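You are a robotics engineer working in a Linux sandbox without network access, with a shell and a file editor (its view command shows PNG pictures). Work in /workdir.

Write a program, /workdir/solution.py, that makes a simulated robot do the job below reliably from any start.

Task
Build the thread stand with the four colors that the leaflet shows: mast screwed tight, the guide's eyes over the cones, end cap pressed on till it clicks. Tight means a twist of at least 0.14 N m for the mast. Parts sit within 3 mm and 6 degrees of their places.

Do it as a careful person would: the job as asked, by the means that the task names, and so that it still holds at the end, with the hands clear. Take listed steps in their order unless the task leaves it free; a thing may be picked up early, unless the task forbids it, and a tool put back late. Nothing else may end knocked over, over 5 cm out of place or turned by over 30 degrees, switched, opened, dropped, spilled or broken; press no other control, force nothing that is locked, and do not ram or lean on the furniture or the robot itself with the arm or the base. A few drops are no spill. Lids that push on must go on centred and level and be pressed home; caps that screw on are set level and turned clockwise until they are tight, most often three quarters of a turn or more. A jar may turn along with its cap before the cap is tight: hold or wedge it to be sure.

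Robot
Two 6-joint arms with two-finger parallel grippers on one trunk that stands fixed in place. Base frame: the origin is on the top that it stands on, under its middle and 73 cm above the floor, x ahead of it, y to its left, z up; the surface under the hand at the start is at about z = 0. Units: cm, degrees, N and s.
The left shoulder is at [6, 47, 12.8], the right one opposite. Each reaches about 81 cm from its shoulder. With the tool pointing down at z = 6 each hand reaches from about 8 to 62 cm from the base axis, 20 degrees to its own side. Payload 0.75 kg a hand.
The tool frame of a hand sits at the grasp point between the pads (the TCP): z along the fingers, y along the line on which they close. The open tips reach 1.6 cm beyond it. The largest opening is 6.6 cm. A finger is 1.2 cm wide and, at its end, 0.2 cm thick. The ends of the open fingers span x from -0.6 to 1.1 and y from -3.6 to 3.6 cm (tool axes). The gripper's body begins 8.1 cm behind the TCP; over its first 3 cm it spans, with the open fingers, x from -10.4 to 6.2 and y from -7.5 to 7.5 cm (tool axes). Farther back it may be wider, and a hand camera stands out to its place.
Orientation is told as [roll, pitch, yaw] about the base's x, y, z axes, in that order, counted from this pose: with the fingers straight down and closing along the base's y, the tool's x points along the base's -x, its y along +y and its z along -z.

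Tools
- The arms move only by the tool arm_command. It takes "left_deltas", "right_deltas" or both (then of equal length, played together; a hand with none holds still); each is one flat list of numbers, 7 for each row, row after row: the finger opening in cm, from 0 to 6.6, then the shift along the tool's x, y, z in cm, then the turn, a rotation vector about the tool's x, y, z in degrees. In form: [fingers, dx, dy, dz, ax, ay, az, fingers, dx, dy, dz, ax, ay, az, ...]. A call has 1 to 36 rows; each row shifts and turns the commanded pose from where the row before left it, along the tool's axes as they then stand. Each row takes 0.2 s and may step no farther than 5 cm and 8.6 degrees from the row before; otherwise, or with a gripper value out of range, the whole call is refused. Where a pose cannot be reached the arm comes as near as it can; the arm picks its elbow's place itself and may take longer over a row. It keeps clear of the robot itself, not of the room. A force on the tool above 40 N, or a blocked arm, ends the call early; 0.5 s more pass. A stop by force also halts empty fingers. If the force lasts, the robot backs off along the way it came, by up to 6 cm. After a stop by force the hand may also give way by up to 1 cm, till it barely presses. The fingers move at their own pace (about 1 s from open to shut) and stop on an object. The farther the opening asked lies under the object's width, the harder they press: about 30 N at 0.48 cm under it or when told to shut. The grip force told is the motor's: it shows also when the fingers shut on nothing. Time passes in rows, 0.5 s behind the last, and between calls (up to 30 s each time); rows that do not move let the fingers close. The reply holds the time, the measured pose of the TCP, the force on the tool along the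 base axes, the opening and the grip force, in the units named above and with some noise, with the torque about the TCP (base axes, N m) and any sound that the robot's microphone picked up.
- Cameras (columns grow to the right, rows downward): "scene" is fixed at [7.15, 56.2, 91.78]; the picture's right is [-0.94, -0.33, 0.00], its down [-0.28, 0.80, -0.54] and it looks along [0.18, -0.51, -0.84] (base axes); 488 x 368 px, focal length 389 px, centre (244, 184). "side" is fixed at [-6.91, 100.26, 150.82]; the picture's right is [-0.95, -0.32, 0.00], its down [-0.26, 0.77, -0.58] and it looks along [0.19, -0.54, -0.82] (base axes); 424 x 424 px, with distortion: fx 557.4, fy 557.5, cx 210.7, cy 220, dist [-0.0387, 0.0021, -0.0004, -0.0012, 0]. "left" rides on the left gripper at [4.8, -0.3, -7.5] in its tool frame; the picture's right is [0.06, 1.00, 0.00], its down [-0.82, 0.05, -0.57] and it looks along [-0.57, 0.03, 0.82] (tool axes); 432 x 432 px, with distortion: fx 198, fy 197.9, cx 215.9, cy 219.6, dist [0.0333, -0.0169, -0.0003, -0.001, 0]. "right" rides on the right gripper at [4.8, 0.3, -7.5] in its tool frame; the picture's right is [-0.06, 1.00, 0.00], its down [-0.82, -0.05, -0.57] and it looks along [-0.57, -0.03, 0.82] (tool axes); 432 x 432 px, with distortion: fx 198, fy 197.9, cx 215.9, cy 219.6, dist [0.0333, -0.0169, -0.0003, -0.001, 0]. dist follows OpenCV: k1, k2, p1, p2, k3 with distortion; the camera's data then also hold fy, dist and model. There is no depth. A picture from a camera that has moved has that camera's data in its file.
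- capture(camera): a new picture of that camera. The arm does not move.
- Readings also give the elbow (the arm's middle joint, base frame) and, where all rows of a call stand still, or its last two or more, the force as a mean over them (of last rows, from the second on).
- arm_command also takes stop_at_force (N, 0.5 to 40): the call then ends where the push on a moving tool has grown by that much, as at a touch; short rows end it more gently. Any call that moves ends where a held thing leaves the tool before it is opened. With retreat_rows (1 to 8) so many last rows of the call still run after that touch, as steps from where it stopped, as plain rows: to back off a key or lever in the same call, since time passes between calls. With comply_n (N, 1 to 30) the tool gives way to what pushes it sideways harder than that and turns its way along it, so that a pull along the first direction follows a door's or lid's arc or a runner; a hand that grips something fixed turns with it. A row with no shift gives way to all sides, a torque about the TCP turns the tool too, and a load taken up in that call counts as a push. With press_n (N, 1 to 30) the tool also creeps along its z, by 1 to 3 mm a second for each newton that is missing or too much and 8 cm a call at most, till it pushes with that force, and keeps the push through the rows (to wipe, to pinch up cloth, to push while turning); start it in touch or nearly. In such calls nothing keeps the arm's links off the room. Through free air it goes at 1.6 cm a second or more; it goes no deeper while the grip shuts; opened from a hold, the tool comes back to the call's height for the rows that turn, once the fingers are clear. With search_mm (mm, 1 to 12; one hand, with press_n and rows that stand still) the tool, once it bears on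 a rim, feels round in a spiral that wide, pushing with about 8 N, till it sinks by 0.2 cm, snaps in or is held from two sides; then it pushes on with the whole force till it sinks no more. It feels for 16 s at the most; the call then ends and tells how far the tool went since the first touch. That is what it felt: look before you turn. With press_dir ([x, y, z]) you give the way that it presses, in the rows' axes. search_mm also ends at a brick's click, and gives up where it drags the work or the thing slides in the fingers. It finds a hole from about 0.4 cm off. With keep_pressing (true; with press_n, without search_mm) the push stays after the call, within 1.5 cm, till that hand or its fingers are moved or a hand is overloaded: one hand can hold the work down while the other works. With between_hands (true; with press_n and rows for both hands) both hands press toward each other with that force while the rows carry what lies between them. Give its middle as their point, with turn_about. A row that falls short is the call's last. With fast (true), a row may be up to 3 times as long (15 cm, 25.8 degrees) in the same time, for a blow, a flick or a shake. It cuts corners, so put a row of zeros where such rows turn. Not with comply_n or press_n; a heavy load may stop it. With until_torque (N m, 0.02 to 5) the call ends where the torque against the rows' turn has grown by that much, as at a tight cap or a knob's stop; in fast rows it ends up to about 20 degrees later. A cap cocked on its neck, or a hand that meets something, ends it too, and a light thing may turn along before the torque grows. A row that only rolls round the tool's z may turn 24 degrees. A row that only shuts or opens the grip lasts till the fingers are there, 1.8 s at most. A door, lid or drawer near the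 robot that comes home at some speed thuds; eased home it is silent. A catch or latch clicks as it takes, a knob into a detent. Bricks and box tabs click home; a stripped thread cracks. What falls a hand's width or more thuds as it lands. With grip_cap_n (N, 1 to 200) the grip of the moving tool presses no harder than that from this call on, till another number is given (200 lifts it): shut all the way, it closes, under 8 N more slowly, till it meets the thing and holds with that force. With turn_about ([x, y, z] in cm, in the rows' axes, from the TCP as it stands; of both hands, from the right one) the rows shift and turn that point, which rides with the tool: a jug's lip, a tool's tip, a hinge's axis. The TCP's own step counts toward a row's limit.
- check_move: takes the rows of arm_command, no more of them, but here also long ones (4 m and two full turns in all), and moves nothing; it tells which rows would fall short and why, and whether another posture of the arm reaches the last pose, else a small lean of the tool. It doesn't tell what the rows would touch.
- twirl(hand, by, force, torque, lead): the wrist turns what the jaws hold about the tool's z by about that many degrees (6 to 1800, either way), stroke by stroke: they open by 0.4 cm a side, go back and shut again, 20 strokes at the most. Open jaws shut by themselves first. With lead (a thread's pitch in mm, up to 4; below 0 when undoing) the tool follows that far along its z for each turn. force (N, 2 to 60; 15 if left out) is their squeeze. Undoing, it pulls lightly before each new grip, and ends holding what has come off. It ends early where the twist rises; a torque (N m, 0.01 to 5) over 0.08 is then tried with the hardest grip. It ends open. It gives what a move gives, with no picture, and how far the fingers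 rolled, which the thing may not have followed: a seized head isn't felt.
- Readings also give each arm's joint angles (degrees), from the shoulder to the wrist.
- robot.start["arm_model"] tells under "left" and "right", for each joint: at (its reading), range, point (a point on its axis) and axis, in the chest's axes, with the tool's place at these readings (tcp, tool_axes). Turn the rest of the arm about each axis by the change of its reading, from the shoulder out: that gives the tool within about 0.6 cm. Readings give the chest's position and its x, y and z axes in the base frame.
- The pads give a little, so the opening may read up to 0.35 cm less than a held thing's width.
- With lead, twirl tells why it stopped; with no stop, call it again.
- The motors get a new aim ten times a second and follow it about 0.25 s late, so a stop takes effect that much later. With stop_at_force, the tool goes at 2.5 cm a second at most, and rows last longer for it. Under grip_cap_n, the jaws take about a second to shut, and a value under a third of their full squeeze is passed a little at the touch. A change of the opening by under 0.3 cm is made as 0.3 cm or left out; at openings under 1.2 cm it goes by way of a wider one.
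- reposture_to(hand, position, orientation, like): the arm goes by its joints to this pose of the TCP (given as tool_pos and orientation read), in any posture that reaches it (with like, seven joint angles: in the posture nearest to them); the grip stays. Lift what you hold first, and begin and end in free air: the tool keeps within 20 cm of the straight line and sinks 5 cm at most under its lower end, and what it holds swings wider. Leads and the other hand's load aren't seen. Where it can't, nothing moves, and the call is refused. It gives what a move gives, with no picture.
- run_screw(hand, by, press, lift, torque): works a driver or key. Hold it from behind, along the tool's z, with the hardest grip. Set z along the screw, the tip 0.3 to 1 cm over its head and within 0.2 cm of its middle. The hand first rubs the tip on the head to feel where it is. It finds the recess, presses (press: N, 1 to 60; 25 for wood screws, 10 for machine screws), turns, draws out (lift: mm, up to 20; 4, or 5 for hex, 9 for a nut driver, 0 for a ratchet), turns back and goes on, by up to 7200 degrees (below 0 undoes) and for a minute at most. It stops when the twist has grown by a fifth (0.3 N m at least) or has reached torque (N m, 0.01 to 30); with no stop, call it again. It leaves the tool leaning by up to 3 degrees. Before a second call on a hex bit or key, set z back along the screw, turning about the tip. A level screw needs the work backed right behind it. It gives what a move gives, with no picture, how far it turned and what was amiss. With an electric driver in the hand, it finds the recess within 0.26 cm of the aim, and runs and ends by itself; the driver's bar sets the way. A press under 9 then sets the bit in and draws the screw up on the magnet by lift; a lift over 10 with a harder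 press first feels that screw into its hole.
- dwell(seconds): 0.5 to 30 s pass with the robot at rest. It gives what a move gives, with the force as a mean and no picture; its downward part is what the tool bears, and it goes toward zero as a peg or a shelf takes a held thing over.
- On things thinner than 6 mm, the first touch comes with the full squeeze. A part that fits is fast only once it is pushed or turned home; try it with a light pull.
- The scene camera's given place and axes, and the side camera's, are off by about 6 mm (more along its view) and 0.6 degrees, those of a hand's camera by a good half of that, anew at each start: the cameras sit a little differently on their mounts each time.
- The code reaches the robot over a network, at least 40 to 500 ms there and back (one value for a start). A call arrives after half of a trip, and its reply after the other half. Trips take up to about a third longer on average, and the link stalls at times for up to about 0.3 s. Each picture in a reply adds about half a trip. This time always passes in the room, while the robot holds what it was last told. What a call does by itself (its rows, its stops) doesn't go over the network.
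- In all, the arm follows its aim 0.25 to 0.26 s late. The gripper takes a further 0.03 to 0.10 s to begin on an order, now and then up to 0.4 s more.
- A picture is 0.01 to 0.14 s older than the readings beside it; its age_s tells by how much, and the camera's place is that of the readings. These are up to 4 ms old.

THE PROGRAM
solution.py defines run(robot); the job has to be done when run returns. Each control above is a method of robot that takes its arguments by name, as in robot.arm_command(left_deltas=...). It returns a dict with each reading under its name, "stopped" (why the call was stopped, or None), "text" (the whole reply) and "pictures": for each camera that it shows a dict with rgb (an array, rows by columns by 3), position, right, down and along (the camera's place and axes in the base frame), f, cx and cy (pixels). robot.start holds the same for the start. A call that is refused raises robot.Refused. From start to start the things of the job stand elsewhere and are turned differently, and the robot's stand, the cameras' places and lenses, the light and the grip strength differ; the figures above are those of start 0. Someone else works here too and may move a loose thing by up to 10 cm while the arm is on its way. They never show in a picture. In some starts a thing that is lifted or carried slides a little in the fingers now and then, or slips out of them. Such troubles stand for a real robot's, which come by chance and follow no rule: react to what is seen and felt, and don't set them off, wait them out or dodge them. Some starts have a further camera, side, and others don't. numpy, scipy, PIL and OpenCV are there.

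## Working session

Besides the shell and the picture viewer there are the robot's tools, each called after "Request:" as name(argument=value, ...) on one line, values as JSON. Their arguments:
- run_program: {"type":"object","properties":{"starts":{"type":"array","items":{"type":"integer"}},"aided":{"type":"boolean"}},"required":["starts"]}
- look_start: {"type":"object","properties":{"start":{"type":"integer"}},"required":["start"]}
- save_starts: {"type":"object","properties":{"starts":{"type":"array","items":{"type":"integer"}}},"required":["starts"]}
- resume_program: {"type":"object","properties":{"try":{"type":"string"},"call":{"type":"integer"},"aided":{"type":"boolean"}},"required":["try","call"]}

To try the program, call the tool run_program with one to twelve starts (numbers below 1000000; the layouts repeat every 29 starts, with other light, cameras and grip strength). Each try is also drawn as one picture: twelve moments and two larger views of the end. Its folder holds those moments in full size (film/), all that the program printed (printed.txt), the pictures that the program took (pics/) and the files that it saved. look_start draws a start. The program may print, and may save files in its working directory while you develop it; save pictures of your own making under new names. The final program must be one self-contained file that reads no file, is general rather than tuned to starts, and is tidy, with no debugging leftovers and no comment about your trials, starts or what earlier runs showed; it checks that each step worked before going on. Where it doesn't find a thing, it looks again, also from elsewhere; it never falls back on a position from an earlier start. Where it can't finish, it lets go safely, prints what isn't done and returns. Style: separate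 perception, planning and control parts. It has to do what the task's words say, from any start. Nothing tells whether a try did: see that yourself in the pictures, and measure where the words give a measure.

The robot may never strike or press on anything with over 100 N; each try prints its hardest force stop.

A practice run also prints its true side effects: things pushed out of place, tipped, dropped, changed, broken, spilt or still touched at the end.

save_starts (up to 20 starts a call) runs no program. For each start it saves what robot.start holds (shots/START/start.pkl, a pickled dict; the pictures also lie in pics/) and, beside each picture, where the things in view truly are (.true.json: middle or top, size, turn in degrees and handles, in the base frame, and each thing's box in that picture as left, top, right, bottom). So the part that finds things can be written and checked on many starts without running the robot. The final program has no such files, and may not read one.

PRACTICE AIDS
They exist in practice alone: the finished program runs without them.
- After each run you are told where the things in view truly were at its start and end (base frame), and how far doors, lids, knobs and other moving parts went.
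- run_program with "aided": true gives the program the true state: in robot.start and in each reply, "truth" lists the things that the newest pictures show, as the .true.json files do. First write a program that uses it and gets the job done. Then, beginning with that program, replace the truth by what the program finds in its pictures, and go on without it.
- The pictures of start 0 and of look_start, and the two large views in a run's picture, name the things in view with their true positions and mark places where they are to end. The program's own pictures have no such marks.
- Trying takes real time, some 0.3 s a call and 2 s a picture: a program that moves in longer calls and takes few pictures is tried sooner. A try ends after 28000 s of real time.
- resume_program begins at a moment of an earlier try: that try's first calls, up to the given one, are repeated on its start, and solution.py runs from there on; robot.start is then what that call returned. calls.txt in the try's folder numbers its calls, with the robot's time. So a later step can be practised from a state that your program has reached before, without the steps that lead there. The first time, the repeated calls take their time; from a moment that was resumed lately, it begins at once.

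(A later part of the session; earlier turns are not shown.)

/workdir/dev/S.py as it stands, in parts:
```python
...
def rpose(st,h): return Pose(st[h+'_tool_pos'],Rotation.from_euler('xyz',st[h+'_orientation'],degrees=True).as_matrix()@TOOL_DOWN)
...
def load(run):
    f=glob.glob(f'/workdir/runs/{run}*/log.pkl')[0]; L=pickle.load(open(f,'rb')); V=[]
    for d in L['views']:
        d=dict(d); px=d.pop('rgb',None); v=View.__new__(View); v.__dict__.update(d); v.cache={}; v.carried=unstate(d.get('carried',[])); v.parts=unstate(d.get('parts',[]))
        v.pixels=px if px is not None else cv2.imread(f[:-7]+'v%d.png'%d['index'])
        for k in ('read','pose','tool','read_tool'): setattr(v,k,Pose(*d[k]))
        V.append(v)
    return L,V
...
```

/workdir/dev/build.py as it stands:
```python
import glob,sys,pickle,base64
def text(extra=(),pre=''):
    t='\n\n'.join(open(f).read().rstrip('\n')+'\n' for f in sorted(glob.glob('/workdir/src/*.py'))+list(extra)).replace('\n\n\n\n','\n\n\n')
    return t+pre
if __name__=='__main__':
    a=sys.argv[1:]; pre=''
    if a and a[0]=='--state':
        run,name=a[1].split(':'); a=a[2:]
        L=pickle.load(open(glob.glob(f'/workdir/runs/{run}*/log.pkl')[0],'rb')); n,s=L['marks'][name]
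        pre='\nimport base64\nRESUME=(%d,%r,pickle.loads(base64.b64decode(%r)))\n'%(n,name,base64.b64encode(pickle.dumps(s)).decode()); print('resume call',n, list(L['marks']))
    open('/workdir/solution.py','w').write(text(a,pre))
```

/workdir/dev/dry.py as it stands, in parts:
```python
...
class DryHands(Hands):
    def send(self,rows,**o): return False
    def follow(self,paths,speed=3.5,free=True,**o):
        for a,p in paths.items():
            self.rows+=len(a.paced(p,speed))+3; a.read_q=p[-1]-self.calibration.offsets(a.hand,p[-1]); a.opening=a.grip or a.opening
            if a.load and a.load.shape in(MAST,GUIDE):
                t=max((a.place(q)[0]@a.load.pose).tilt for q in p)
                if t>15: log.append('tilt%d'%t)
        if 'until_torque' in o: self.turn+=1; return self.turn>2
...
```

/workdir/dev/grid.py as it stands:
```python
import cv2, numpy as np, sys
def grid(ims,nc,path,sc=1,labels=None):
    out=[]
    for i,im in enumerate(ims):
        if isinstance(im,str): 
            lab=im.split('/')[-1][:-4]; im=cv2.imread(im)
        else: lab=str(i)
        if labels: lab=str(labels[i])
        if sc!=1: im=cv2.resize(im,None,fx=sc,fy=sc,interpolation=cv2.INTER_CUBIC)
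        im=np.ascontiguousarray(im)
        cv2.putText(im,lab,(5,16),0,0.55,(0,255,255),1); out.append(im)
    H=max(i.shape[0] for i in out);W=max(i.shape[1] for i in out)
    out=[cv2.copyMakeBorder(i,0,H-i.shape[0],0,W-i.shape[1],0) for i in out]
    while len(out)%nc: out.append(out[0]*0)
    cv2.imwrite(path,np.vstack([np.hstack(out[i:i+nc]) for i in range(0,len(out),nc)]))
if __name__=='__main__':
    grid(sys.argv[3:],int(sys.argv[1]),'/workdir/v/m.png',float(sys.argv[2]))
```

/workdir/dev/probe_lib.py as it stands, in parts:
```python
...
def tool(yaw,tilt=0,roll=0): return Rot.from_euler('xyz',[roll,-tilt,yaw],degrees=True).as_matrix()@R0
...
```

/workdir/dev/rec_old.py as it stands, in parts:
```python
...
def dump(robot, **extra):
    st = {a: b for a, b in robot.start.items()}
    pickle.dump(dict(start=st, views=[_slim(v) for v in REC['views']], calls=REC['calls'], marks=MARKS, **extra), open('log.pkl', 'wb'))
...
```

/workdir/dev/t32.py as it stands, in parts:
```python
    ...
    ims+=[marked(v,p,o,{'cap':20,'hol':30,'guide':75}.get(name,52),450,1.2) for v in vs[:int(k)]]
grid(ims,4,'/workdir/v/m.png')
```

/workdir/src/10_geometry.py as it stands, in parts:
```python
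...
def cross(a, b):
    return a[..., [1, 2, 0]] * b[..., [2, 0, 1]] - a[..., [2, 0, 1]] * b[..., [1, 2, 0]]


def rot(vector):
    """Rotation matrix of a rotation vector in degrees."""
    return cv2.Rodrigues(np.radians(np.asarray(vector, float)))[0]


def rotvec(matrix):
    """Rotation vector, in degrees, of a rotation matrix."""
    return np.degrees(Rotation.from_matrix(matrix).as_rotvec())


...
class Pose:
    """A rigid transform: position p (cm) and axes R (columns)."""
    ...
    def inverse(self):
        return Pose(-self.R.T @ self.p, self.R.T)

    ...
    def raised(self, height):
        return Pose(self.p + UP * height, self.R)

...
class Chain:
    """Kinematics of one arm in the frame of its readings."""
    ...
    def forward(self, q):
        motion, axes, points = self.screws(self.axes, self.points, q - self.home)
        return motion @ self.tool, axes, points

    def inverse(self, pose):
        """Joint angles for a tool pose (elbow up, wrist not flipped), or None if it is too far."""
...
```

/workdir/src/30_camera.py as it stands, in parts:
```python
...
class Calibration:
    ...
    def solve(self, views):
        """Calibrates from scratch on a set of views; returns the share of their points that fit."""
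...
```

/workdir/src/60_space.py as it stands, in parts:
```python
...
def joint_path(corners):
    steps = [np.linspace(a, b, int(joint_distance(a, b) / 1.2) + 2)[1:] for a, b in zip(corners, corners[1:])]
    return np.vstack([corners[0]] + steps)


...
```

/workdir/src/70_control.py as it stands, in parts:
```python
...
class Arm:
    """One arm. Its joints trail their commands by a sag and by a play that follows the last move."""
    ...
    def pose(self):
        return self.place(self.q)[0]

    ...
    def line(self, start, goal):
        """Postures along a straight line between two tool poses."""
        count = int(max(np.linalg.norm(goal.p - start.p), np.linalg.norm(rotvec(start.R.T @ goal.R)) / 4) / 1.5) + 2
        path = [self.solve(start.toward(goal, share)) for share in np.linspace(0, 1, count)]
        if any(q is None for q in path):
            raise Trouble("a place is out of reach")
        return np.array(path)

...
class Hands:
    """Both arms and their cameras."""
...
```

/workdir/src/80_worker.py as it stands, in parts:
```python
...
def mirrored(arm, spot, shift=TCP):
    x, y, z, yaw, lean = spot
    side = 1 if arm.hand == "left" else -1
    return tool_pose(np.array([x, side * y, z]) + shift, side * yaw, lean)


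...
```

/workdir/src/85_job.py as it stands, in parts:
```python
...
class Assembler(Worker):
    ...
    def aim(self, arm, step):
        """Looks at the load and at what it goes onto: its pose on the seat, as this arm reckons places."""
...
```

```bash
cd /workdir; cat > dev/J.py <<'E'
from S import *
def series(run,hand):
    L=pickle.load(open(glob.glob(f'/workdir/runs/{run}*/log.pkl')[0],'rb')); ch=Chain(L['start'],hand)
    out=[]; cmd=None; prev=L['start']
    def rq(r):
        q=ch.inverse(rpose(r,hand)); return q
    # first command: unknown -> guess like the program
    cmd=ch.forward(rq(prev)+Arm.SAG)[0]
    for n,k,r in L['calls']:
        if 'stopped' not in r: continue
        d=k.get(hand+'_deltas'); path=[ch.inverse(cmd)]
        if d is not None:
            for row in np.reshape(d,(-1,7)):
                cmd=cmd@Pose(row[1:4],rot(row[4:7])); path.append(ch.inverse(cmd))
        if r['stopped'] and d is not None: cmd=rpose(r,hand)
        q=rq(r); tool,axes,pts=ch.forward(q)
        F=np.array(r[hand+'_contact_force']); T=np.array(r[hand+'_torque'])
        tau=cross(axes,tool.p-pts)@F/100+axes@T
        out.append(dict(n=n,moved=d is not None,path=np.array(path),qc=ch.inverse(cmd),q=q,q0=rq(prev),tau=tau,stop=r['stopped'],F=F,T=T,t=r['clock'],t0=prev['clock'],grip=r[hand+'_opening'],joints=np.array(r[hand+'_joint angles'])[Chain.JOINTS],kw={a:b for a,b in k.items() if not a.endswith('deltas')}))
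        prev=r
    return ch,out
E
cat > dev/t40.py <<'E'
from J import *
import matplotlib; matplotlib.use('Agg'); import matplotlib.pyplot as plt
fig,ax=plt.subplots(3,6,figsize=(20,10))
for i,(run,h) in enumerate([('023_start9','left'),('023_start12','left'),('023_start12','right')]):
    ch,S=series(run,h)
    E=np.array([s['qc']-s['q'] for s in S]); T=np.array([s['tau'] for s in S]); mv=np.array([s['moved'] for s in S])
    for j in range(6):
        ax[i,j].scatter(E[mv,j],T[mv,j],s=6,c=np.arange(len(S))[mv]); ax[i,j].grid()
plt.tight_layout(); plt.savefig('/workdir/v/m.png',dpi=75)
E
cd dev; python3 t40.py
```

```text
Traceback (most recent call last):
  File "/workdir/dev/t40.py", line 2, in <module>
    import matplotlib; matplotlib.use('Agg'); import matplotlib.pyplot as plt
    ^^^^^^^^^^^^^^^^^
ModuleNotFoundError: No module named 'matplotlib'
```

```bash
cd /workdir; cat > dev/P.py <<'E'
import cv2,numpy as np
def scatter(x,y,c=None,w=330,h=260,title='',xl=None,yl=None):
    im=np.full((h,w,3),255,np.uint8); x=np.asarray(x,float); y=np.asarray(y,float)
    xl=xl or (np.nanpercentile(x,.5),np.nanpercentile(x,99.5)); yl=yl or (np.nanpercentile(y,.5),np.nanpercentile(y,99.5))
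    X=lambda v:int(35+(v-xl[0])/(xl[1]-xl[0]+1e-9)*(w-45)); Y=lambda v:int(h-20-(v-yl[0])/(yl[1]-yl[0]+1e-9)*(h-40))
    def ticks(l):
        s=10**np.floor(np.log10((l[1]-l[0])/3+1e-9)); s*=[m for m in(1,2,5,10) if (l[1]-l[0])/(s*m)<7][0]; return np.arange(np.ceil(l[0]/s),np.floor(l[1]/s)+1)*s
    for t in ticks(xl): cv2.line(im,(X(t),15),(X(t),h-20),(150,)*3 if abs(t)<1e-9 else (225,)*3,1); cv2.putText(im,'%g'%round(t,3),(X(t)-10,h-6),0,.33,(0,0,0))
    for t in ticks(yl): cv2.line(im,(35,Y(t)),(w-10,Y(t)),(150,)*3 if abs(t)<1e-9 else (225,)*3,1); cv2.putText(im,'%g'%round(t,3),(1,Y(t)+3),0,.33,(0,0,0))
    c=np.zeros(len(x)) if c is None else (np.asarray(c,float)-np.min(c))/(np.ptp(c)+1e-9)
    cols=cv2.applyColorMap((c*255).astype(np.uint8)[:,None],cv2.COLORMAP_JET)[:,0]
    for a,b,k in zip(x,y,cols):
        if np.isfinite(a+b): cv2.circle(im,(X(a),Y(b)),2,tuple(int(v*.85) for v in k),-1)
    cv2.putText(im,title,(40,11),0,.4,(0,0,0)); return im
def save(rows,f='/workdir/v/m.png'): cv2.imwrite(f,np.vstack([np.hstack(r) for r in rows]))
E
cat > dev/t40.py <<'E'
from J import *
from P import *
rows=[]
for i,(run,h) in enumerate([('023_start9','left'),('023_start12','left'),('023_start12','right')]):
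    ch,S=series(run,h); S=[s for s in S if s['moved']]
    E=np.array([s['qc']-s['q'] for s in S]); T=np.array([s['tau'] for s in S])
    rows.append([scatter(E[:,j],T[:,j],np.arange(len(S)),280,280,f'{run} {h} j{j} tau vs e') for j in range(6)])
save(rows)
E
cd dev; python3 t40.py
```

```text
(no output)
```

View /workdir/v/m.png

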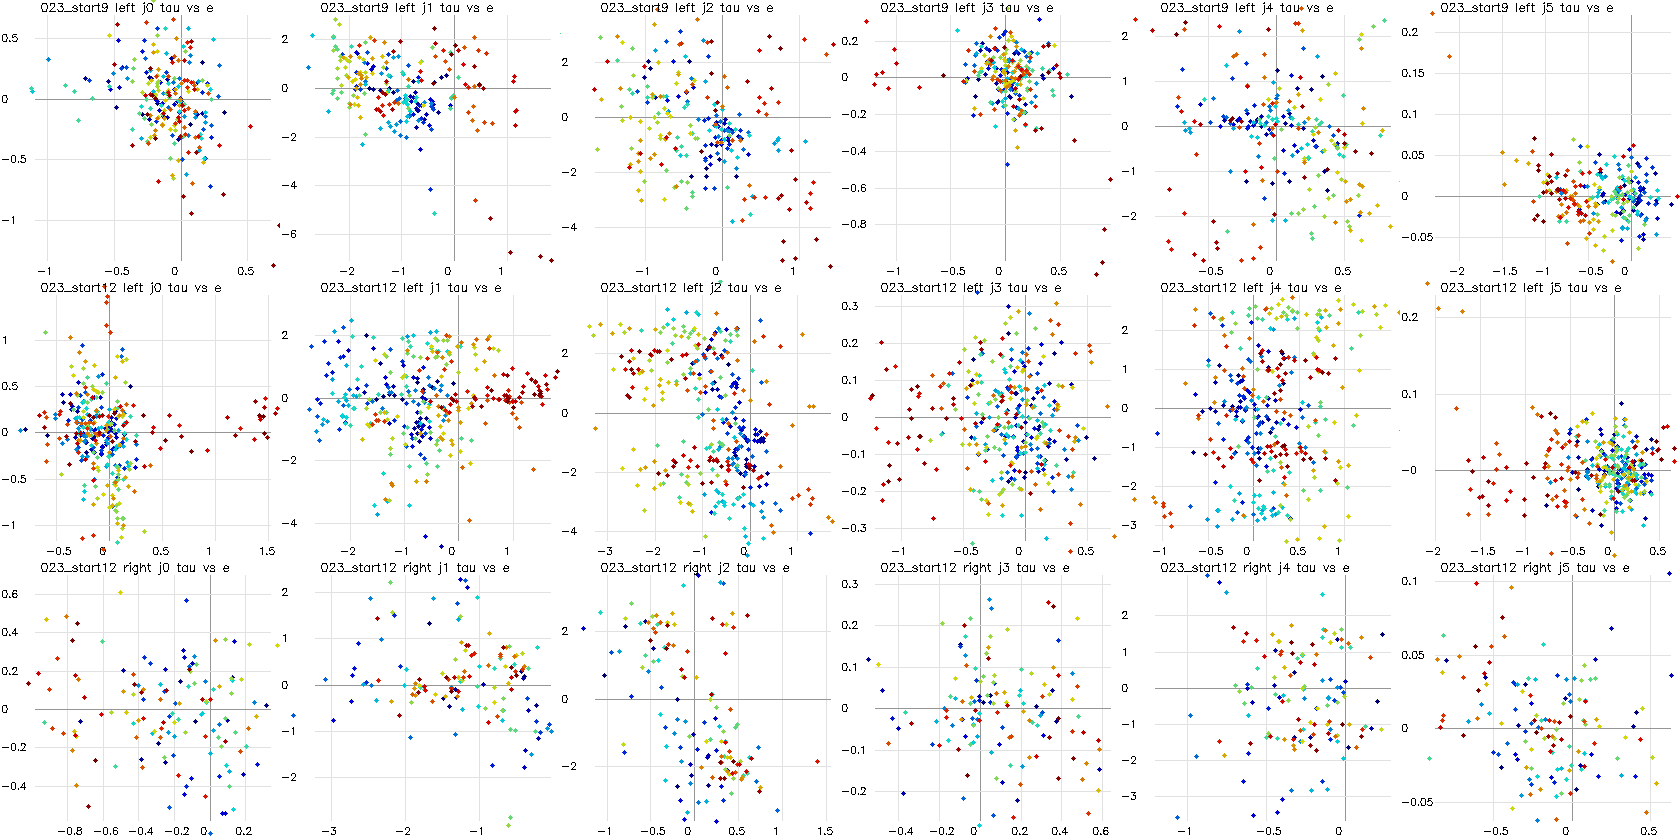

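```bash
cd /workdir; cat > dev/t41.py <<'E'
from J import *
run,h,a,b=sys.argv[1],sys.argv[2],int(sys.argv[3]),int(sys.argv[4])
ch,S=series(run,h)
f=lambda v:' '.join('%6.2f'%x for x in v)
for s in S:
    if a<=s['n']<=b and s['moved']: print(s['n'],'n%2d'%(len(s['path'])-1),'|dc',f(s['path'][-1]-s['path'][0]),'|dq',f(s['q']-s['q0']),'|e',f(s['qc']-s['q']))
E
cd dev; python3 t41.py 023_start0 left 52 95; python3 t41.py 023_start0 left 111 120
```

```text
52 n 2 |dc   0.00   0.00   0.00   0.00   0.00   0.00 |dq   0.27   0.00   0.15  -0.27  -0.21   0.52 |e   0.07  -0.46   0.12   0.33  -0.29   0.06
53 n 6 |dc   0.28  -5.11  -3.88  -0.27   7.43   0.51 |dq   0.32  -3.69  -3.19  -0.05   7.11   0.80 |e   0.03  -1.89  -0.57   0.11   0.04  -0.23
55 n18 |dc  58.72  17.50 -37.17  -4.81  20.61 -14.00 |dq  58.61  16.01 -37.42  -4.48  20.89 -14.45 |e   0.14  -0.40  -0.32  -0.22  -0.24   0.21
57 n 3 |dc  -0.98   1.46   0.74   0.64  -2.27  -0.88 |dq  -0.60   1.85   0.04   0.42  -1.72  -0.64 |e  -0.24  -0.79   0.39   0.00  -0.79  -0.03
58 n 2 |dc  -0.07   0.02   1.45  -0.34  -1.57   0.00 |dq  -0.20   0.01   1.63  -0.00  -1.84  -0.18 |e  -0.11  -0.78   0.20  -0.33  -0.52   0.15
59 n 1 |dc   0.51   0.01  -0.01  -0.07   0.52   0.00 |dq   0.41   0.06   0.22  -0.30  -0.07   0.07 |e  -0.02  -0.83  -0.02  -0.09   0.06   0.08
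60 n 1 |dc  -0.62  -0.01   0.01   0.44  -0.59  -0.00 |dq  -0.25  -0.01   0.00   0.41   0.09   0.06 |e  -0.38  -0.83  -0.02  -0.06  -0.62   0.01
61 n 1 |dc   0.01   0.00   0.00  -0.53  -0.23   0.00 |dq   0.02  -0.09   0.31  -0.12  -0.72  -0.05 |e  -0.40  -0.74  -0.33  -0.47  -0.13   0.06
62 n 1 |dc  -0.05   0.00  -1.48  -0.03   1.37  -0.00 |dq  -0.25   0.11  -0.90  -0.19   1.10  -0.03 |e  -0.19  -0.85  -0.91  -0.31   0.14   0.09
63 n 5 |dc   0.46   0.38   2.73   0.37  -2.89   0.75 |dq   0.03  -0.33   1.09   0.05  -1.55   0.65 |e   0.24  -0.14   0.73   0.01  -1.20   0.19
64 n 4 |dc   0.23  -2.24  -3.79   0.04   4.43  -0.49 |dq   0.43  -0.31  -2.64  -0.07   3.45  -0.01 |e   0.04  -2.07  -0.42   0.13  -0.22  -0.28
66 n 2 |dc  -0.65   1.37   1.94  -0.36  -1.92  -0.16 |dq  -0.45   0.00   1.59   0.00  -1.79  -0.42 |e  -0.16  -0.70  -0.07  -0.24  -0.35  -0.02
67 n 2 |dc   0.47   0.38   0.48  -0.07  -0.87   0.00 |dq   0.28   0.19   0.55  -0.32  -1.03   0.06 |e   0.03  -0.51  -0.14   0.01  -0.19  -0.08
68 n 1 |dc  -0.55   0.14   0.00   0.52   0.53  -0.00 |dq  -0.23   0.17   0.06   0.42   0.16  -0.02 |e  -0.30  -0.53  -0.19   0.11   0.17  -0.07
69 n 1 |dc   0.00  -1.30   0.01  -0.35  -0.60   0.00 |dq  -0.02  -0.03   0.05   0.00  -0.02  -0.02 |e  -0.28  -1.80  -0.23  -0.24  -0.41  -0.04
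70 n 1 |dc   0.45   0.00  -0.00  -0.20  -0.19   0.00 |dq   0.12  -0.04  -0.00  -0.23  -0.45   0.18 |e   0.05  -1.77  -0.23  -0.21  -0.14  -0.22
71 n 1 |dc   0.00  -0.00  -0.00  -0.07   0.72  -0.00 |dq   0.02   0.03  -0.04  -0.07   0.82  -0.18 |e   0.03  -1.79  -0.19  -0.21  -0.23  -0.04
72 n 5 |dc  -0.56   1.90   1.37   0.34  -2.91   0.71 |dq  -0.05  -0.07   0.60   0.02  -1.92   0.58 |e  -0.49   0.18   0.58   0.10  -1.23   0.09
73 n 4 |dc   0.59  -2.30  -3.69   0.05   4.39  -0.50 |dq   0.16  -0.25  -1.88   0.03   2.73   0.00 |e  -0.05  -1.87  -1.23   0.12   0.44  -0.42
75 n 4 |dc   0.81  -4.03   8.03  -1.50  -8.15   1.77 |dq   0.61  -3.80   6.88  -1.13  -7.31   1.08 |e   0.16  -2.10  -0.09  -0.25  -0.40   0.27
76 n 2 |dc   0.14   0.00   1.26  -0.13  -1.69   0.36 |dq   0.06  -0.05   0.89  -0.05  -1.24   0.12 |e   0.24  -2.05   0.29  -0.34  -0.85   0.52
77 n 1 |dc   0.08   0.01   0.42  -0.08  -0.51   0.25 |dq  -0.01  -0.04   0.86   0.06  -1.13   0.11 |e   0.33  -2.01  -0.15  -0.48  -0.24   0.65
78 n 5 |dc  -0.42   2.10   0.85  -0.20  -1.32   0.23 |dq   0.17   0.67   0.73  -0.51  -1.15   0.80 |e  -0.26  -0.59  -0.02  -0.16  -0.41   0.09
79 n 4 |dc  -0.05   0.25   0.48   0.25  -0.74  -0.36 |dq  -0.00   0.24   0.14  -0.01  -0.37   0.02 |e  -0.30  -0.57   0.32   0.09  -0.77  -0.28
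80 n 8 |dc  -0.52   3.56   4.48  -0.64  -8.07   0.46 |dq  -0.69   3.25   4.89  -0.11  -8.25  -0.27 |e  -0.13  -0.25  -0.08  -0.44  -0.59   0.45
81 n 2 |dc   0.23  -1.14  -0.50   0.10   0.61   0.02 |dq   0.04   0.01  -0.06  -0.11   0.16   0.09 |e   0.05  -1.40  -0.52  -0.23  -0.14   0.38
82 n 2 |dc   0.00   0.00   0.00   0.00   0.00   0.00 |dq  -0.03  -0.01  -0.02   0.10  -0.17  -0.08 |e   0.09  -1.39  -0.50  -0.34   0.03   0.45
83 n 6 |dc   0.95  -5.55  -4.30   0.49   9.10  -0.50 |dq   1.03  -5.03  -3.83   0.05   9.08   0.10 |e   0.01  -1.91  -0.97   0.11   0.05  -0.15
85 n14 |dc -46.38 -23.94  37.76   6.89  -7.26   3.57 |dq -46.05 -24.69  36.99   6.72  -7.02   3.52 |e  -0.32  -1.16  -0.20   0.29  -0.20  -0.10
87 n 5 |dc   0.54   7.71   4.65  -0.70 -10.46   0.05 |dq  -0.06   6.51   4.64  -0.37 -10.34  -0.22 |e   0.28   0.04  -0.19  -0.05  -0.32   0.17
88 n 2 |dc   0.22   0.60   0.38  -0.06  -1.13   0.28 |dq   0.26   0.84   0.32  -0.08  -1.16   0.25 |e   0.24  -0.21  -0.14  -0.03  -0.29   0.20
89 n 2 |dc   0.00   0.00   0.00   0.00   0.00   0.00 |dq   0.28   0.13   0.01  -0.25  -0.12   0.23 |e  -0.03  -0.34  -0.14   0.22  -0.17  -0.03
90 n 6 |dc   0.26  -5.71  -4.10   0.04   8.25  -0.21 |dq   0.28  -4.76  -3.58  -0.19   8.33  -0.14 |e  -0.05  -1.29  -0.66   0.44  -0.25  -0.10
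92 n13 |dc  44.38  13.13 -28.36  -4.40  16.48  -4.82 |dq  44.17  12.15 -28.94  -3.69  16.73  -4.99 |e   0.16  -0.31  -0.09  -0.26  -0.51   0.07
94 n 3 |dc   0.17   0.73   2.37  -0.38  -3.22   0.92 |dq   0.34   0.88   2.00  -0.45  -2.94   1.01 |e  -0.00  -0.46   0.29  -0.19  -0.78  -0.02
95 n 2 |dc  -0.55   0.27   1.17  -0.03  -1.50  -0.00 |dq  -0.35   0.37   1.54  -0.01  -2.02  -0.21 |e  -0.20  -0.56  -0.09  -0.21  -0.26   0.19
111 n20 |dc  28.54   8.25 -19.39   6.88   3.95 -83.10 |dq  28.40   7.71 -20.29   7.42   4.57 -83.49 |e   0.04  -0.25   0.12  -0.45  -0.67   0.38
113 n 3 |dc  -0.51   1.36   1.77  -0.74  -3.45   0.38 |dq  -0.08   1.30   1.83  -0.86  -3.56   0.76 |e  -0.39  -0.19   0.05  -0.32  -0.55   0.00
114 n 2 |dc  -0.15   0.61   0.78  -0.01  -1.28   0.00 |dq  -0.26   0.55   0.83  -0.12  -1.38  -0.05 |e  -0.28  -0.13  -0.00  -0.22  -0.45   0.06
115 n 1 |dc  -0.00   0.02  -0.00   0.64   0.42  -0.00 |dq  -0.07   0.13   0.10   0.43  -0.06   0.08 |e  -0.21  -0.24  -0.10  -0.00   0.03  -0.03
116 n 1 |dc   0.53  -0.00   0.00  -0.70  -0.47   0.00 |dq   0.15   0.11  -0.00  -0.44   0.03   0.12 |e   0.17  -0.35  -0.09  -0.26  -0.48  -0.14
117 n 1 |dc  -0.00   0.00   0.00   0.49  -0.13  -0.00 |dq   0.18   0.08   0.01   0.01   0.02  -0.02 |e  -0.01  -0.43  -0.10   0.22  -0.62  -0.13
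118 n 1 |dc  -0.45   0.00  -0.00   0.02  -0.16  -0.00 |dq  -0.28   0.05  -0.04   0.50  -0.36  -0.47 |e  -0.18  -0.48  -0.06  -0.25  -0.43   0.34
119 n 5 |dc  -0.12   0.84   1.33  -0.79  -2.14   0.09 |dq   0.10   0.61   1.16  -0.42  -2.24   0.11 |e  -0.40  -0.25   0.11  -0.62  -0.33   0.32
120 n 4 |dc  -0.07   0.43   0.48  -0.06  -0.90   0.04 |dq   0.19  -0.27   0.51  -0.40  -0.71   0.54 |e  -0.66   0.45   0.08  -0.27  -0.52  -0.18
```

```bash
cd /workdir; grep -l search_mm runs/*/note.txt runs/*/calls.txt runs/*/printed.txt 2>/dev/null | head; cat > dev/t42.py <<'E'
from J import *
L=pickle.load(open('/workdir/runs/023_start0/log.pkl','rb'))
R=[r for n,k,r in L['calls'] if 40<n<120 and 'stopped' in r]
for key in ('right_tool_pos','right_orientation','right_joint angles','right_elbow','right_contact_force','right_torque','chest position'):
    a=np.array([r[key] for r in R]); print(key,np.round(a.std(0),3),np.round(np.diff(a,axis=0).std(0)/1.414,3),a[0],a[-1])
ch,S=series('023_start0','left')
d=np.array([s['q']-s['joints'] for s in S]); print(d.mean(0),np.round(d.std(0),3)); print(ch.wrist)
print(R[0]['text'])
E
cd dev; python3 t42.py
```

```text
runs/008_start18/note.txt
right_tool_pos [0.03 0.01 0.02] [0. 0. 0.] [ 25.16 -35.67  33.3 ] [ 25.03 -35.7   33.33]
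right_orientation [0.03 0.05 0.04] [0.01 0.01 0.01] [ 1.4 -2.2 21.8] [ 1.3 -2.3 21.9]
right_joint angles [0.04 0.08 0.   0.04 0.04 0.   0.  ] [0.01 0.01 0.   0.01 0.01 0.   0.  ] [ 29.7 -23.7   0.   93.1   1.1 108.4   8.2] [ 29.8 -24.    0.   93.2   1.  108.4   8.2]
right_elbow [0.03 0.04 0.05] [0.01 0.01 0.01] [  0.19 -50.3   42.72] [  0.11 -50.4   42.58]
right_contact_force [0.63 0.47 0.6 ] [0.48 0.49 0.53] [2.5 0.3 1.5] [ 0.4  0.  -0.2]
right_torque [0.02 0.02 0.02] [0.02 0.02 0.02] [0.01 0.04 0.02] [0.01 0.02 0.  ]
chest position [0. 0. 0.] [0. 0. 0.] [ 0.01 -0.01 12.8 ] [ 0.01 -0.01 12.8 ]
[ 0.01 -0.03  0.02 -0.01 -0.    0.01] [0.04 0.04 0.05 0.05 0.05 0.05]
[ -0.01   0.   -19.98]
clock: 62.1
left_tool_pos: [26.12, -5.95, 10.81]
left_orientation: [-1.6, -11.6, -22.1]
left_contact_force: [-3.6, 8.9, -0.7]
left_torque: [-0.12, 0.08, -0.04]
left_opening: 3.6
left_gripper_force: 30.3
left_joint angles: [71.9, 39.3, 0.0, 54.2, -7.9, 77.8, 50.7]
left_elbow: [13.3, 24.61, 32.19]
right_tool_pos: [25.16, -35.67, 33.3]
right_orientation: [1.4, -2.2, 21.8]
right_contact_force: [2.5, 0.3, 1.5]
right_torque: [0.01, 0.04, 0.02]
right_opening: 6.61
right_gripper_force: 0.0
right_joint angles: [29.7, -23.7, 0.0, 93.1, 1.1, 108.4, 8.2]
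right_elbow: [0.19, -50.3, 42.72]
left joints allow a turn about the tool's z of: [220.0, -120.0]
chest position: [0.01, -0.01, 12.8]
chest axes: [[1.0, 0.0, 0.0], [0.0, 1.0, 0.0], [0.0, 0.0, 1.0]]
```

```bash
cd /workdir; grep -B3 -A4 search_mm runs/008_start18/note.txt | cut -c1-420 | head -50
```

```text
slide miss [ 0.01 -0.13  0.61]
foot [ 0.02 -0.15  5.91]
BLOCKED
  #55 74.8s  {'press_n': 6, 'search_mm': 4, 'press_dir': [-0.0017453283658983056, -0.050592863019278546, 0.998717836048004]} l n3 [28.15, -4.05, 8.78] [3.3, -1.1, -71.9] F[-0.2, 3.2, -1.4] T[-0.16, -0.1, 0.0] g0.00/18 stopped in row 3 (left hand): the held thing left the tool; the commanded pose is now the measured one
    TEXT the left tool went since the first touch: [0.78, 0.07, -1.15] | stopped in row 3 (left hand): the held thing left the tool; the commanded pose is now the measured one
foot [ 0.91 -0.24  4.32]
  #56 76.9s   l n7 [26.43, -4.51, 5.19] [2.5, -0.4, -73.7] F[2.9, -7.4, 8.5] T[0.46, 0.12, -0.06] g0.00/18 
slide miss [-0.83 -0.65  0.6 ]
--
slide miss [ 0.08 -0.27  0.53]
foot [ 0.09 -0.3   5.83]
BLOCKED
  #77 119.5s  {'press_n': 6, 'search_mm': 4, 'press_dir': [0.012217000835247169, -0.04361613203564605, 0.9989736622738565]} l n3 [27.98, 2.84, 9.64] [2.5, -0.8, -60.6] F[0.9, -2.2, 9.3] T[0.33, 0.18, 0.0] g3.81/24 
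    TEXT the left tool went since the first touch: [0.6, -0.71, -0.62]
foot [ 0.71 -1.01  5.23]
  #78 120.9s   l n8 [27.64, 2.86, 8.4] [2.2, -1.0, -60.5] F[-2.0, 2.3, 4.2] T[-0.24, 0.13, 0.05] g0.39/24 stopped in row 4 (left hand): the held thing left the tool; the commanded pose is now the measured one
    TEXT stopped in row 4 (left hand): the held thing left the tool; the commanded pose is now the measured one
--
slide miss [ 0.04 -0.2   0.76]
foot [ 0.05 -0.24  6.06]
BLOCKED
  #99 163.4s  {'press_n': 6, 'search_mm': 4, 'press_dir': [0.008726535498373935, -0.040130264436870774, 0.9991563488535827]} l n3 [27.89, 11.02, 10.21] [2.3, -0.1, -58.6] F[2.0, -3.1, 11.9] T[0.36, 0.25, 0.03] g3.81/23 
    TEXT the left tool went since the first touch: [0.47, -0.17, -0.11]
foot [ 0.52 -0.41  5.96]
  #100 165.1s   l n8 [28.03, 10.7, 8.85] [2.5, -2.1, -58.5] F[-0.2, 0.2, -0.5] T[-0.21, -0.09, 0.01] g0.00/16 stopped in row 5 (left hand): the held thing left the tool; the commanded pose is now the measured one
    TEXT stopped in row 5 (left hand): the held thing left the tool; the commanded pose is now the measured one
```

```bash
cd /workdir; cat > dev/exp1.py <<'E'
import pickle
def run(robot):
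    H=Hands(robot); arms=H.arms; log=[]; rng=np.random.default_rng(1)
    H.follow({a:a.line(a.pose,a.pose.raised(30-a.pose.p[2])) for a in arms})
    H.follow({a:a.line(a.pose,mirrored(a,(42,16,27,-40,0))) for a in arms})
    home={a:a.aim.copy() for a in arms}; cur=np.zeros(6)
    def go(tag,offs):
        nonlocal cur
        rows={}
        for a in arms:
            ps=[a.chain.forward(home[a]+o)[0] for o in [cur]+list(offs)]
            rows[a]=[[6.6,*(p.inverse()@q).p,*rotvec((p.inverse()@q).R)] for p,q in zip(ps,ps[1:])]
        H.send(rows); log.append((tag,np.array([cur]+list(offs)),[a.read_q-home[a] for a in arms],[a.force for a in arms],[a.torque for a in arms])); cur=np.array(offs[-1],float)
    sc=np.array([.07,.2,.15,.1,.1,.1])
    for s in [1]*14+[-1]*22+[1]*12: go('stair',[cur+s*sc])
    for i in range(4): go('still',[cur])
    for i in range(30): go('step',[rng.uniform(-6,6,6)*sc])
    for i in range(20):
        g=rng.choice([-1,1],6)*rng.uniform(5,20,6)*sc-.5*cur; n=5; go('ramp',[cur+g*(k+1)/n for k in range(n)])
    P=np.array([.3,.9,.6,.45,.45,.4])
    pats={'d2a':[1.5,-1.5,1.2,-1,.7,-.5,0],'d2b':[3,-3,2.4,-2,1.5,-1,.5,0],'d4a':[1.6,1.6,-1.3,-1.3,1,1,-.8,-.8,.5,.5,0],'d2c':[2,-2,1.8,-1.6,1.5,-1.4,1.3,-1.2,1.1,-1,.9,-.8,.7,-.6,0],'d2d':[1,-1,1,-1,1,-1,1,-1,0]}
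    for i in range(14):
        for name,pat in pats.items():
            g=rng.uniform(-12,12,6)*sc; go(name,[cur+(g-cur)*.5,g]+[g+P*x for x in pat])
    pickle.dump(log,open('exp.pkl','wb'))
E
python3 dev/build.py dev/exp1.py
```

```text
(no output)
```

Request:
run_program(starts=[0,12])

```text
start 0: the program crashed; ended at 0 s after 0 calls; force stops 0; side effects: none; picture: runs/024_start0/film.png
truly, at the start (base frame, cm): cone stand base middle [20.6, 3.8, 4.6], turned 110.0 degrees; cone holder middle [42.8, 38.9, 3.0], turned 33.0 degrees; cone holder middle [26.0, 32.8, 3.0], turned -90.0 degrees; cone holder middle [34.8, 24.0, 3.0], turned -90.0 degrees; cone holder middle [34.8, 32.8, 3.0], turned -90.0 degrees; blue thread cone middle [35.3, -37.1, 6.1], turned -91.0 degrees; white thread cone middle [26.0, -19.5, 6.1], turned -90.0 degrees; black thread cone middle [26.0, -37.5, 6.1], turned -90.0 degrees; beige thread cone middle [35.0, -19.5, 6.1], turned -90.0 degrees; thread guide middle [43.2, 2.0, 1.6], turned -90.0 degrees; mast middle [27.0, 41.8, 13.8], turned -90.0 degrees; end cap middle [33.7, 43.9, 1.9], turned 61.0 degrees; green work board middle [34.5, 2.0, 0.5], turned -90.0 degrees; red thread cone middle [26.0, -28.5, 6.1], turned -90.0 degrees; leaflet middle [60.9, 11.4, 13.3], turned -86.0 degrees; peg block middle [27.0, 41.8, 2.5], turned -90.0 degrees
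truly, at the end (base frame, cm): cone stand base middle [20.6, 3.8, 4.6], turned 110.0 degrees; cone holder middle [42.8, 38.9, 3.0], turned 33.0 degrees; cone holder middle [26.0, 32.8, 3.0], turned -90.0 degrees; cone holder middle [34.8, 24.0, 3.0], turned -90.0 degrees; cone holder middle [34.8, 32.8, 3.0], turned -90.0 degrees; blue thread cone middle [35.3, -37.1, 6.1], turned -91.0 degrees; white thread cone middle [26.0, -19.5, 6.1], turned -90.0 degrees; black thread cone middle [26.0, -37.5, 6.1], turned -90.0 degrees; beige thread cone middle [35.0, -19.5, 6.1], turned -90.0 degrees; thread guide middle [43.2, 2.0, 1.6], turned -90.0 degrees; mast middle [27.0, 41.8, 13.8], turned -90.0 degrees; end cap middle [33.7, 43.9, 1.9], turned 61.0 degrees; green work board middle [34.5, 2.0, 0.5], turned -90.0 degrees; red thread cone middle [26.0, -28.5, 6.1], turned -90.0 degrees; leaflet middle [60.9, 11.4, 13.3], turned -86.0 degrees; peg block middle [27.0, 41.8, 2.5], turned -90.0 degrees
Traceback (most recent call last):
  File "solution.py", line 2137, in run
    H.follow({a:a.line(a.pose,a.pose.raised(30-a.pose.p[2])) for a in arms})
                ~~~~~~^^^^^^^^^^^^^^^^^^^^^^^^^^^^^^^^^^^^^^
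  File "solution.py", line 1606, in line
    raise Trouble("a place is out of reach")
<run_path>.Trouble: a place is out of reach

start 12: the program crashed; ended at 140 s after 106 calls; force stops 0; side effects: none; picture: runs/024_start12/film.png
truly, at the start (base frame, cm): cone stand base middle [29.8, 2.0, 4.8], turned -90.0 degrees; cone holder middle [26.0, 24.0, 3.0], turned -90.0 degrees; cone holder middle [42.1, 43.2, 3.0], turned 26.0 degrees; cone holder middle [35.5, 22.0, 3.0], turned -144.0 degrees; cone holder middle [46.2, 25.2, 3.0], turned -173.0 degrees; blue thread cone middle [38.5, -28.1, 6.1], turned -62.0 degrees; white thread cone middle [26.0, -19.5, 6.1], turned -90.0 degrees; black thread cone middle [38.6, -38.5, 6.1], turned -50.0 degrees; beige thread cone middle [34.3, -18.1, 6.1], turned 76.0 degrees; thread guide middle [43.2, 2.0, 1.6], turned -90.0 degrees; mast middle [27.0, 41.8, 13.8], turned -90.0 degrees; end cap middle [47.3, 32.9, 1.9], turned -36.0 degrees; red thread cone middle [26.0, -28.5, 6.1], turned -90.0 degrees; green work board middle [34.5, 2.0, 0.5], turned -90.0 degrees; peg block middle [27.0, 41.8, 2.5], turned -90.0 degrees; leaflet middle [62.1, 6.5, 13.3], turned -93.0 degrees
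truly, at the end (base frame, cm): cone stand base middle [29.8, 2.0, 4.8], turned -90.0 degrees; cone holder middle [26.0, 24.0, 3.0], turned -90.0 degrees; cone holder middle [42.1, 43.2, 3.0], turned 26.0 degrees; cone holder middle [35.5, 22.0, 3.0], turned -144.0 degrees; cone holder middle [46.2, 25.2, 3.0], turned -173.0 degrees; blue thread cone middle [38.5, -28.1, 6.1], turned -62.0 degrees; white thread cone middle [26.0, -19.5, 6.1], turned -90.0 degrees; black thread cone middle [38.6, -38.5, 6.1], turned -50.0 degrees; beige thread cone middle [34.3, -18.1, 6.1], turned 76.0 degrees; thread guide middle [43.2, 2.0, 1.6], turned -90.0 degrees; mast middle [27.0, 41.8, 13.8], turned -90.0 degrees; end cap middle [47.3, 32.9, 1.9], turned -36.0 degrees; red thread cone middle [26.0, -28.5, 6.1], turned -90.0 degrees; leaflet middle [62.1, 6.5, 13.3], turned -93.0 degrees; green work board middle [34.5, 2.0, 0.5], turned -90.0 degrees; peg block middle [27.0, 41.8, 2.5], turned -90.0 degrees
Traceback (most recent call last):
  File "solution.py", line 2157, in run
    g=rng.uniform(-12,12,6)*sc; go(name,[cur+(g-cur)*.5,g]+[g+P*x for x in pat])
                                ~~^^^^^^^^^^^^^^^^^^^^^^^^^^^^^^^^^^^^^^^^^^^^^^
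  File "solution.py", line 2146, in go
    H.send(rows); log.append((tag,np.array([cur]+list(offs)),[a.read_q-home[a] for a in arms],[a.force for a in arms],[a.torque for a in arms])); cur=np.array(offs[-1],float)
    ~~~~~~^^^^^^
  File "solution.py", line 1679, in send
    stopped = self.note(self.robot.arm_command(**deltas, **options))["stopped"]
                        ~~~~~~~~~~~~~~~~~~~~~~^^^^^^^^^^^^^^^^^^^^^
Refused: row 4 steps farther than a row can; nothing moved
```

```bash
cd /workdir; python3 - <<'E'
s=open('dev/exp1.py').read()
s=s.replace("H.follow({a:a.line(a.pose,a.pose.raised(30-a.pose.p[2])) for a in arms})\n    H.follow({a:a.line(a.pose,mirrored(a,(42,16,27,-40,0))) for a in arms})","H.follow({a:joint_path([a.q,a.solve(mirrored(a,(40,16,27,-40,0)))]) for a in arms})")
s=s.replace("P=np.array([.3,.9,.6,.45,.45,.4])","P=np.array([.3,.9,-.6,.45,-.45,.4])")
s=s.replace("    pickle.dump(log","    pickle.dump(log").replace("g=rng.uniform(-12,12,6)*sc; go(name","pickle.dump(log,open('exp.pkl','wb')); g=rng.uniform(-12,12,6)*sc; go(name")
open('dev/exp1.py','w').write(s)
E
python3 dev/build.py dev/exp1.py
```

```text
(no output)
```

Request:
run_program(starts=[0,12])

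```text
start 0: the program ran to its end; ended at 322 s after 173 calls; force stops 0; side effects: none; picture: runs/025_start0/film.png
truly, at the start (base frame, cm): cone stand base middle [20.6, 3.8, 4.6], turned 110.0 degrees; cone holder middle [42.8, 38.9, 3.0], turned 33.0 degrees; cone holder middle [26.0, 32.8, 3.0], turned -90.0 degrees; cone holder middle [34.8, 24.0, 3.0], turned -90.0 degrees; cone holder middle [34.8, 32.8, 3.0], turned -90.0 degrees; blue thread cone middle [35.3, -37.1, 6.1], turned -91.0 degrees; white thread cone middle [26.0, -19.5, 6.1], turned -90.0 degrees; black thread cone middle [26.0, -37.5, 6.1], turned -90.0 degrees; beige thread cone middle [35.0, -19.5, 6.1], turned -90.0 degrees; thread guide middle [43.2, 2.0, 1.6], turned -90.0 degrees; mast middle [27.0, 41.8, 13.8], turned -90.0 degrees; end cap middle [33.7, 43.9, 1.9], turned 61.0 degrees; green work board middle [34.5, 2.0, 0.5], turned -90.0 degrees; red thread cone middle [26.0, -28.5, 6.1], turned -90.0 degrees; leaflet middle [60.9, 11.4, 13.3], turned -86.0 degrees; peg block middle [27.0, 41.8, 2.5], turned -90.0 degrees
truly, at the end (base frame, cm): cone stand base middle [20.6, 3.8, 4.6], turned 110.0 degrees; cone holder middle [42.8, 38.9, 3.0], turned 33.0 degrees; cone holder middle [26.0, 32.8, 3.0], turned -90.0 degrees; cone holder middle [34.8, 24.0, 3.0], turned -90.0 degrees; cone holder middle [34.8, 32.8, 3.0], turned -90.0 degrees; blue thread cone middle [35.3, -37.1, 6.1], turned -91.0 degrees; white thread cone middle [26.0, -19.5, 6.1], turned -90.0 degrees; black thread cone middle [26.0, -37.5, 6.1], turned -90.0 degrees; beige thread cone middle [35.0, -19.5, 6.1], turned -90.0 degrees; thread guide middle [43.2, 2.0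, 1.6], turned -90.0 degrees; mast middle [27.0, 41.8, 13.8], turned -90.0 degrees; end cap middle [33.7, 43.9, 1.9], turned 61.0 degrees; red thread cone middle [26.0, -28.5, 6.1], turned -90.0 degrees; leaflet middle [60.9, 11.4, 13.3], turned -86.0 degrees; green work board middle [34.5, 2.0, 0.5], turned -90.0 degrees; peg block middle [27.0, 41.8, 2.5], turned -90.0 degrees

start 12: the program ran to its end; ended at 365 s after 173 calls; force stops 0; side effects: none; picture: runs/025_start12/film.png
truly, at the start (base frame, cm): cone stand base middle [29.8, 2.0, 4.8], turned -90.0 degrees; cone holder middle [26.0, 24.0, 3.0], turned -90.0 degrees; cone holder middle [42.1, 43.2, 3.0], turned 26.0 degrees; cone holder middle [35.5, 22.0, 3.0], turned -144.0 degrees; cone holder middle [46.2, 25.2, 3.0], turned -173.0 degrees; blue thread cone middle [38.5, -28.1, 6.1], turned -62.0 degrees; white thread cone middle [26.0, -19.5, 6.1], turned -90.0 degrees; black thread cone middle [38.6, -38.5, 6.1], turned -50.0 degrees; beige thread cone middle [34.3, -18.1, 6.1], turned 76.0 degrees; thread guide middle [43.2, 2.0, 1.6], turned -90.0 degrees; mast middle [27.0, 41.8, 13.8], turned -90.0 degrees; end cap middle [47.3, 32.9, 1.9], turned -36.0 degrees; red thread cone middle [26.0, -28.5, 6.1], turned -90.0 degrees; green work board middle [34.5, 2.0, 0.5], turned -90.0 degrees; peg block middle [27.0, 41.8, 2.5], turned -90.0 degrees; leaflet middle [62.1, 6.5, 13.3], turned -93.0 degrees
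truly, at the end (base frame, cm): cone stand base middle [29.8, 2.0, 4.8], turned -90.0 degrees; cone holder middle [26.0, 24.0, 3.0], turned -90.0 degrees; cone holder middle [42.1, 43.2, 3.0], turned 26.0 degrees; cone holder middle [35.5, 22.0, 3.0], turned -144.0 degrees; cone holder middle [46.2, 25.2, 3.0], turned -173.0 degrees; blue thread cone middle [38.5, -28.1, 6.1], turned -62.0 degrees; white thread cone middle [26.0, -19.5, 6.1], turned -90.0 degrees; black thread cone middle [38.6, -38.5, 6.1], turned -50.0 degrees; beige thread cone middle [34.3, -18.1, 6.1], turned 76.0 degrees; thread guide middle [43.2, 2.0, 1.6], turned -90.0 degrees; mast middle [27.0, 41.8, 13.8], turned -90.0 degrees; end cap middle [47.3, 32.9, 1.9], turned -36.0 degrees; red thread cone middle [26.0, -28.5, 6.1], turned -90.0 degrees; leaflet middle [62.1, 6.5, 13.3], turned -93.0 degrees; green work board middle [34.5, 2.0, 0.5], turned -90.0 degrees; peg block middle [27.0, 41.8, 2.5], turned -90.0 degrees
```

```bash
cd /workdir; cat > dev/t43.py <<'E'
from S import *
from P import *
rows=[]
for run,a in (('025_start0',0),('025_start0',1),('025_start12',0)):
    log=pickle.load(open(f'/workdir/runs/{run}/exp.pkl','rb'))
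    S=[e for e in log if e[0] in('stair','still')]
    c=np.array([e[1][-1] for e in S]); q=np.array([e[2][a] for e in S])
    rows.append([scatter(c[:,j],q[:,j],np.arange(len(S)),280,280,f'{run} {a} j{j} q vs cmd') for j in range(6)])
save(rows)
for run in('025_start0','025_start12'):
  log=pickle.load(open(f'/workdir/runs/{run}/exp.pkl','rb'))
  for a in(0,1):
    print(run,a)
    for tag in('step','ramp','d2a','d2b','d4a','d2c','d2d'):
        e=np.array([x[1][-1]-x[2][a] for x in log if x[0]==tag]); print('  ',tag,'mean',e.mean(0),'std',e.std(0))
E
cd dev; python3 t43.py
```

```text
025_start0 0
   step mean [-0.07 -0.82 -0.54 -0.07 -0.05  0.15] std [0.2  0.59 0.31 0.17 0.21 0.18]
   ramp mean [-0.08 -0.73 -0.73 -0.12 -0.05  0.16] std [0.2  0.63 0.31 0.18 0.2  0.19]
   d2a mean [-0.14 -0.74 -0.75 -0.13 -0.04  0.09] std [0.1  0.19 0.34 0.07 0.21 0.12]
   d2b mean [-0.16 -0.63 -0.54 -0.2  -0.07  0.05] std [0.13 0.24 0.41 0.08 0.24 0.16]
   d4a mean [-0.09 -0.79 -0.31 -0.17 -0.15  0.11] std [0.11 0.16 0.31 0.1  0.22 0.18]
   d2c mean [-0.11 -0.73 -0.86 -0.13  0.04  0.05] std [0.1  0.17 0.19 0.11 0.16 0.17]
   d2d mean [-0.08 -0.8  -0.7  -0.12 -0.13  0.2 ] std [0.11 0.25 0.39 0.07 0.25 0.16]
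025_start0 1
   step mean [-0.16 -0.78 -0.2  -0.1   0.26 -0.29] std [0.16 0.63 0.32 0.16 0.2  0.13]
   ramp mean [-0.1  -0.85 -0.35 -0.15  0.42 -0.27] std [0.19 0.65 0.42 0.21 0.29 0.21]
   d2a mean [-0.14 -0.88 -0.24 -0.03  0.41 -0.3 ] std [0.11 0.18 0.32 0.12 0.21 0.17]
   d2b mean [-0.23 -0.8  -0.36 -0.08  0.49 -0.34] std [0.1  0.34 0.38 0.11 0.2  0.12]
   d4a mean [-0.1  -0.81 -0.34 -0.18  0.53 -0.26] std [0.09 0.19 0.31 0.11 0.22 0.12]
   d2c mean [-0.15 -0.84 -0.32 -0.08  0.39 -0.29] std [0.07 0.15 0.31 0.07 0.15 0.13]
   d2d mean [-0.16 -0.81 -0.48 -0.03  0.39 -0.24] std [0.08 0.25 0.39 0.06 0.23 0.15]
025_start12 0
   step mean [ 0.12 -0.84 -0.48 -0.13  0.1   0.34] std [0.15 0.63 0.38 0.15 0.26 0.15]
   ramp mean [ 0.22 -0.83 -0.4  -0.23 -0.06  0.42] std [0.17 0.75 0.39 0.23 0.23 0.24]
   d2a mean [ 0.23 -0.86 -0.45 -0.16  0.07  0.46] std [0.08 0.2  0.41 0.11 0.31 0.11]
   d2b mean [ 0.24 -0.84 -0.39 -0.22  0.02  0.41] std [0.15 0.25 0.34 0.05 0.2  0.16]
   d4a mean [ 0.21 -0.82 -0.31 -0.19 -0.01  0.44] std [0.11 0.21 0.34 0.1  0.21 0.2 ]
   d2c mean [ 0.26 -0.83 -0.55 -0.15  0.06  0.46] std [0.09 0.11 0.24 0.08 0.17 0.21]
   d2d mean [ 0.25 -0.84 -0.63 -0.09  0.06  0.51] std [0.11 0.24 0.41 0.09 0.29 0.17]
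025_start12 1
   step mean [-0.12 -0.93 -0.29 -0.15 -0.06  0.21] std [0.14 0.61 0.37 0.16 0.26 0.18]
   ramp mean [-0.09 -1.04 -0.39 -0.15  0.02  0.19] std [0.19 0.72 0.43 0.25 0.22 0.25]
   d2a mean [-0.   -1.12 -0.39 -0.13 -0.05  0.33] std [0.12 0.2  0.31 0.08 0.22 0.18]
   d2b mean [-0.02 -0.94 -0.51 -0.16  0.12  0.3 ] std [0.09 0.24 0.5  0.07 0.29 0.12]
   d4a mean [ 0.02 -1.09 -0.31 -0.22  0.05  0.27] std [0.1  0.22 0.37 0.14 0.19 0.14]
   d2c mean [ 0.01 -1.05 -0.5  -0.18  0.05  0.33] std [0.11 0.15 0.4  0.07 0.23 0.16]
   d2d mean [ 0.08 -1.08 -0.57 -0.11  0.07  0.41] std [0.14 0.26 0.51 0.08 0.34 0.23]
```

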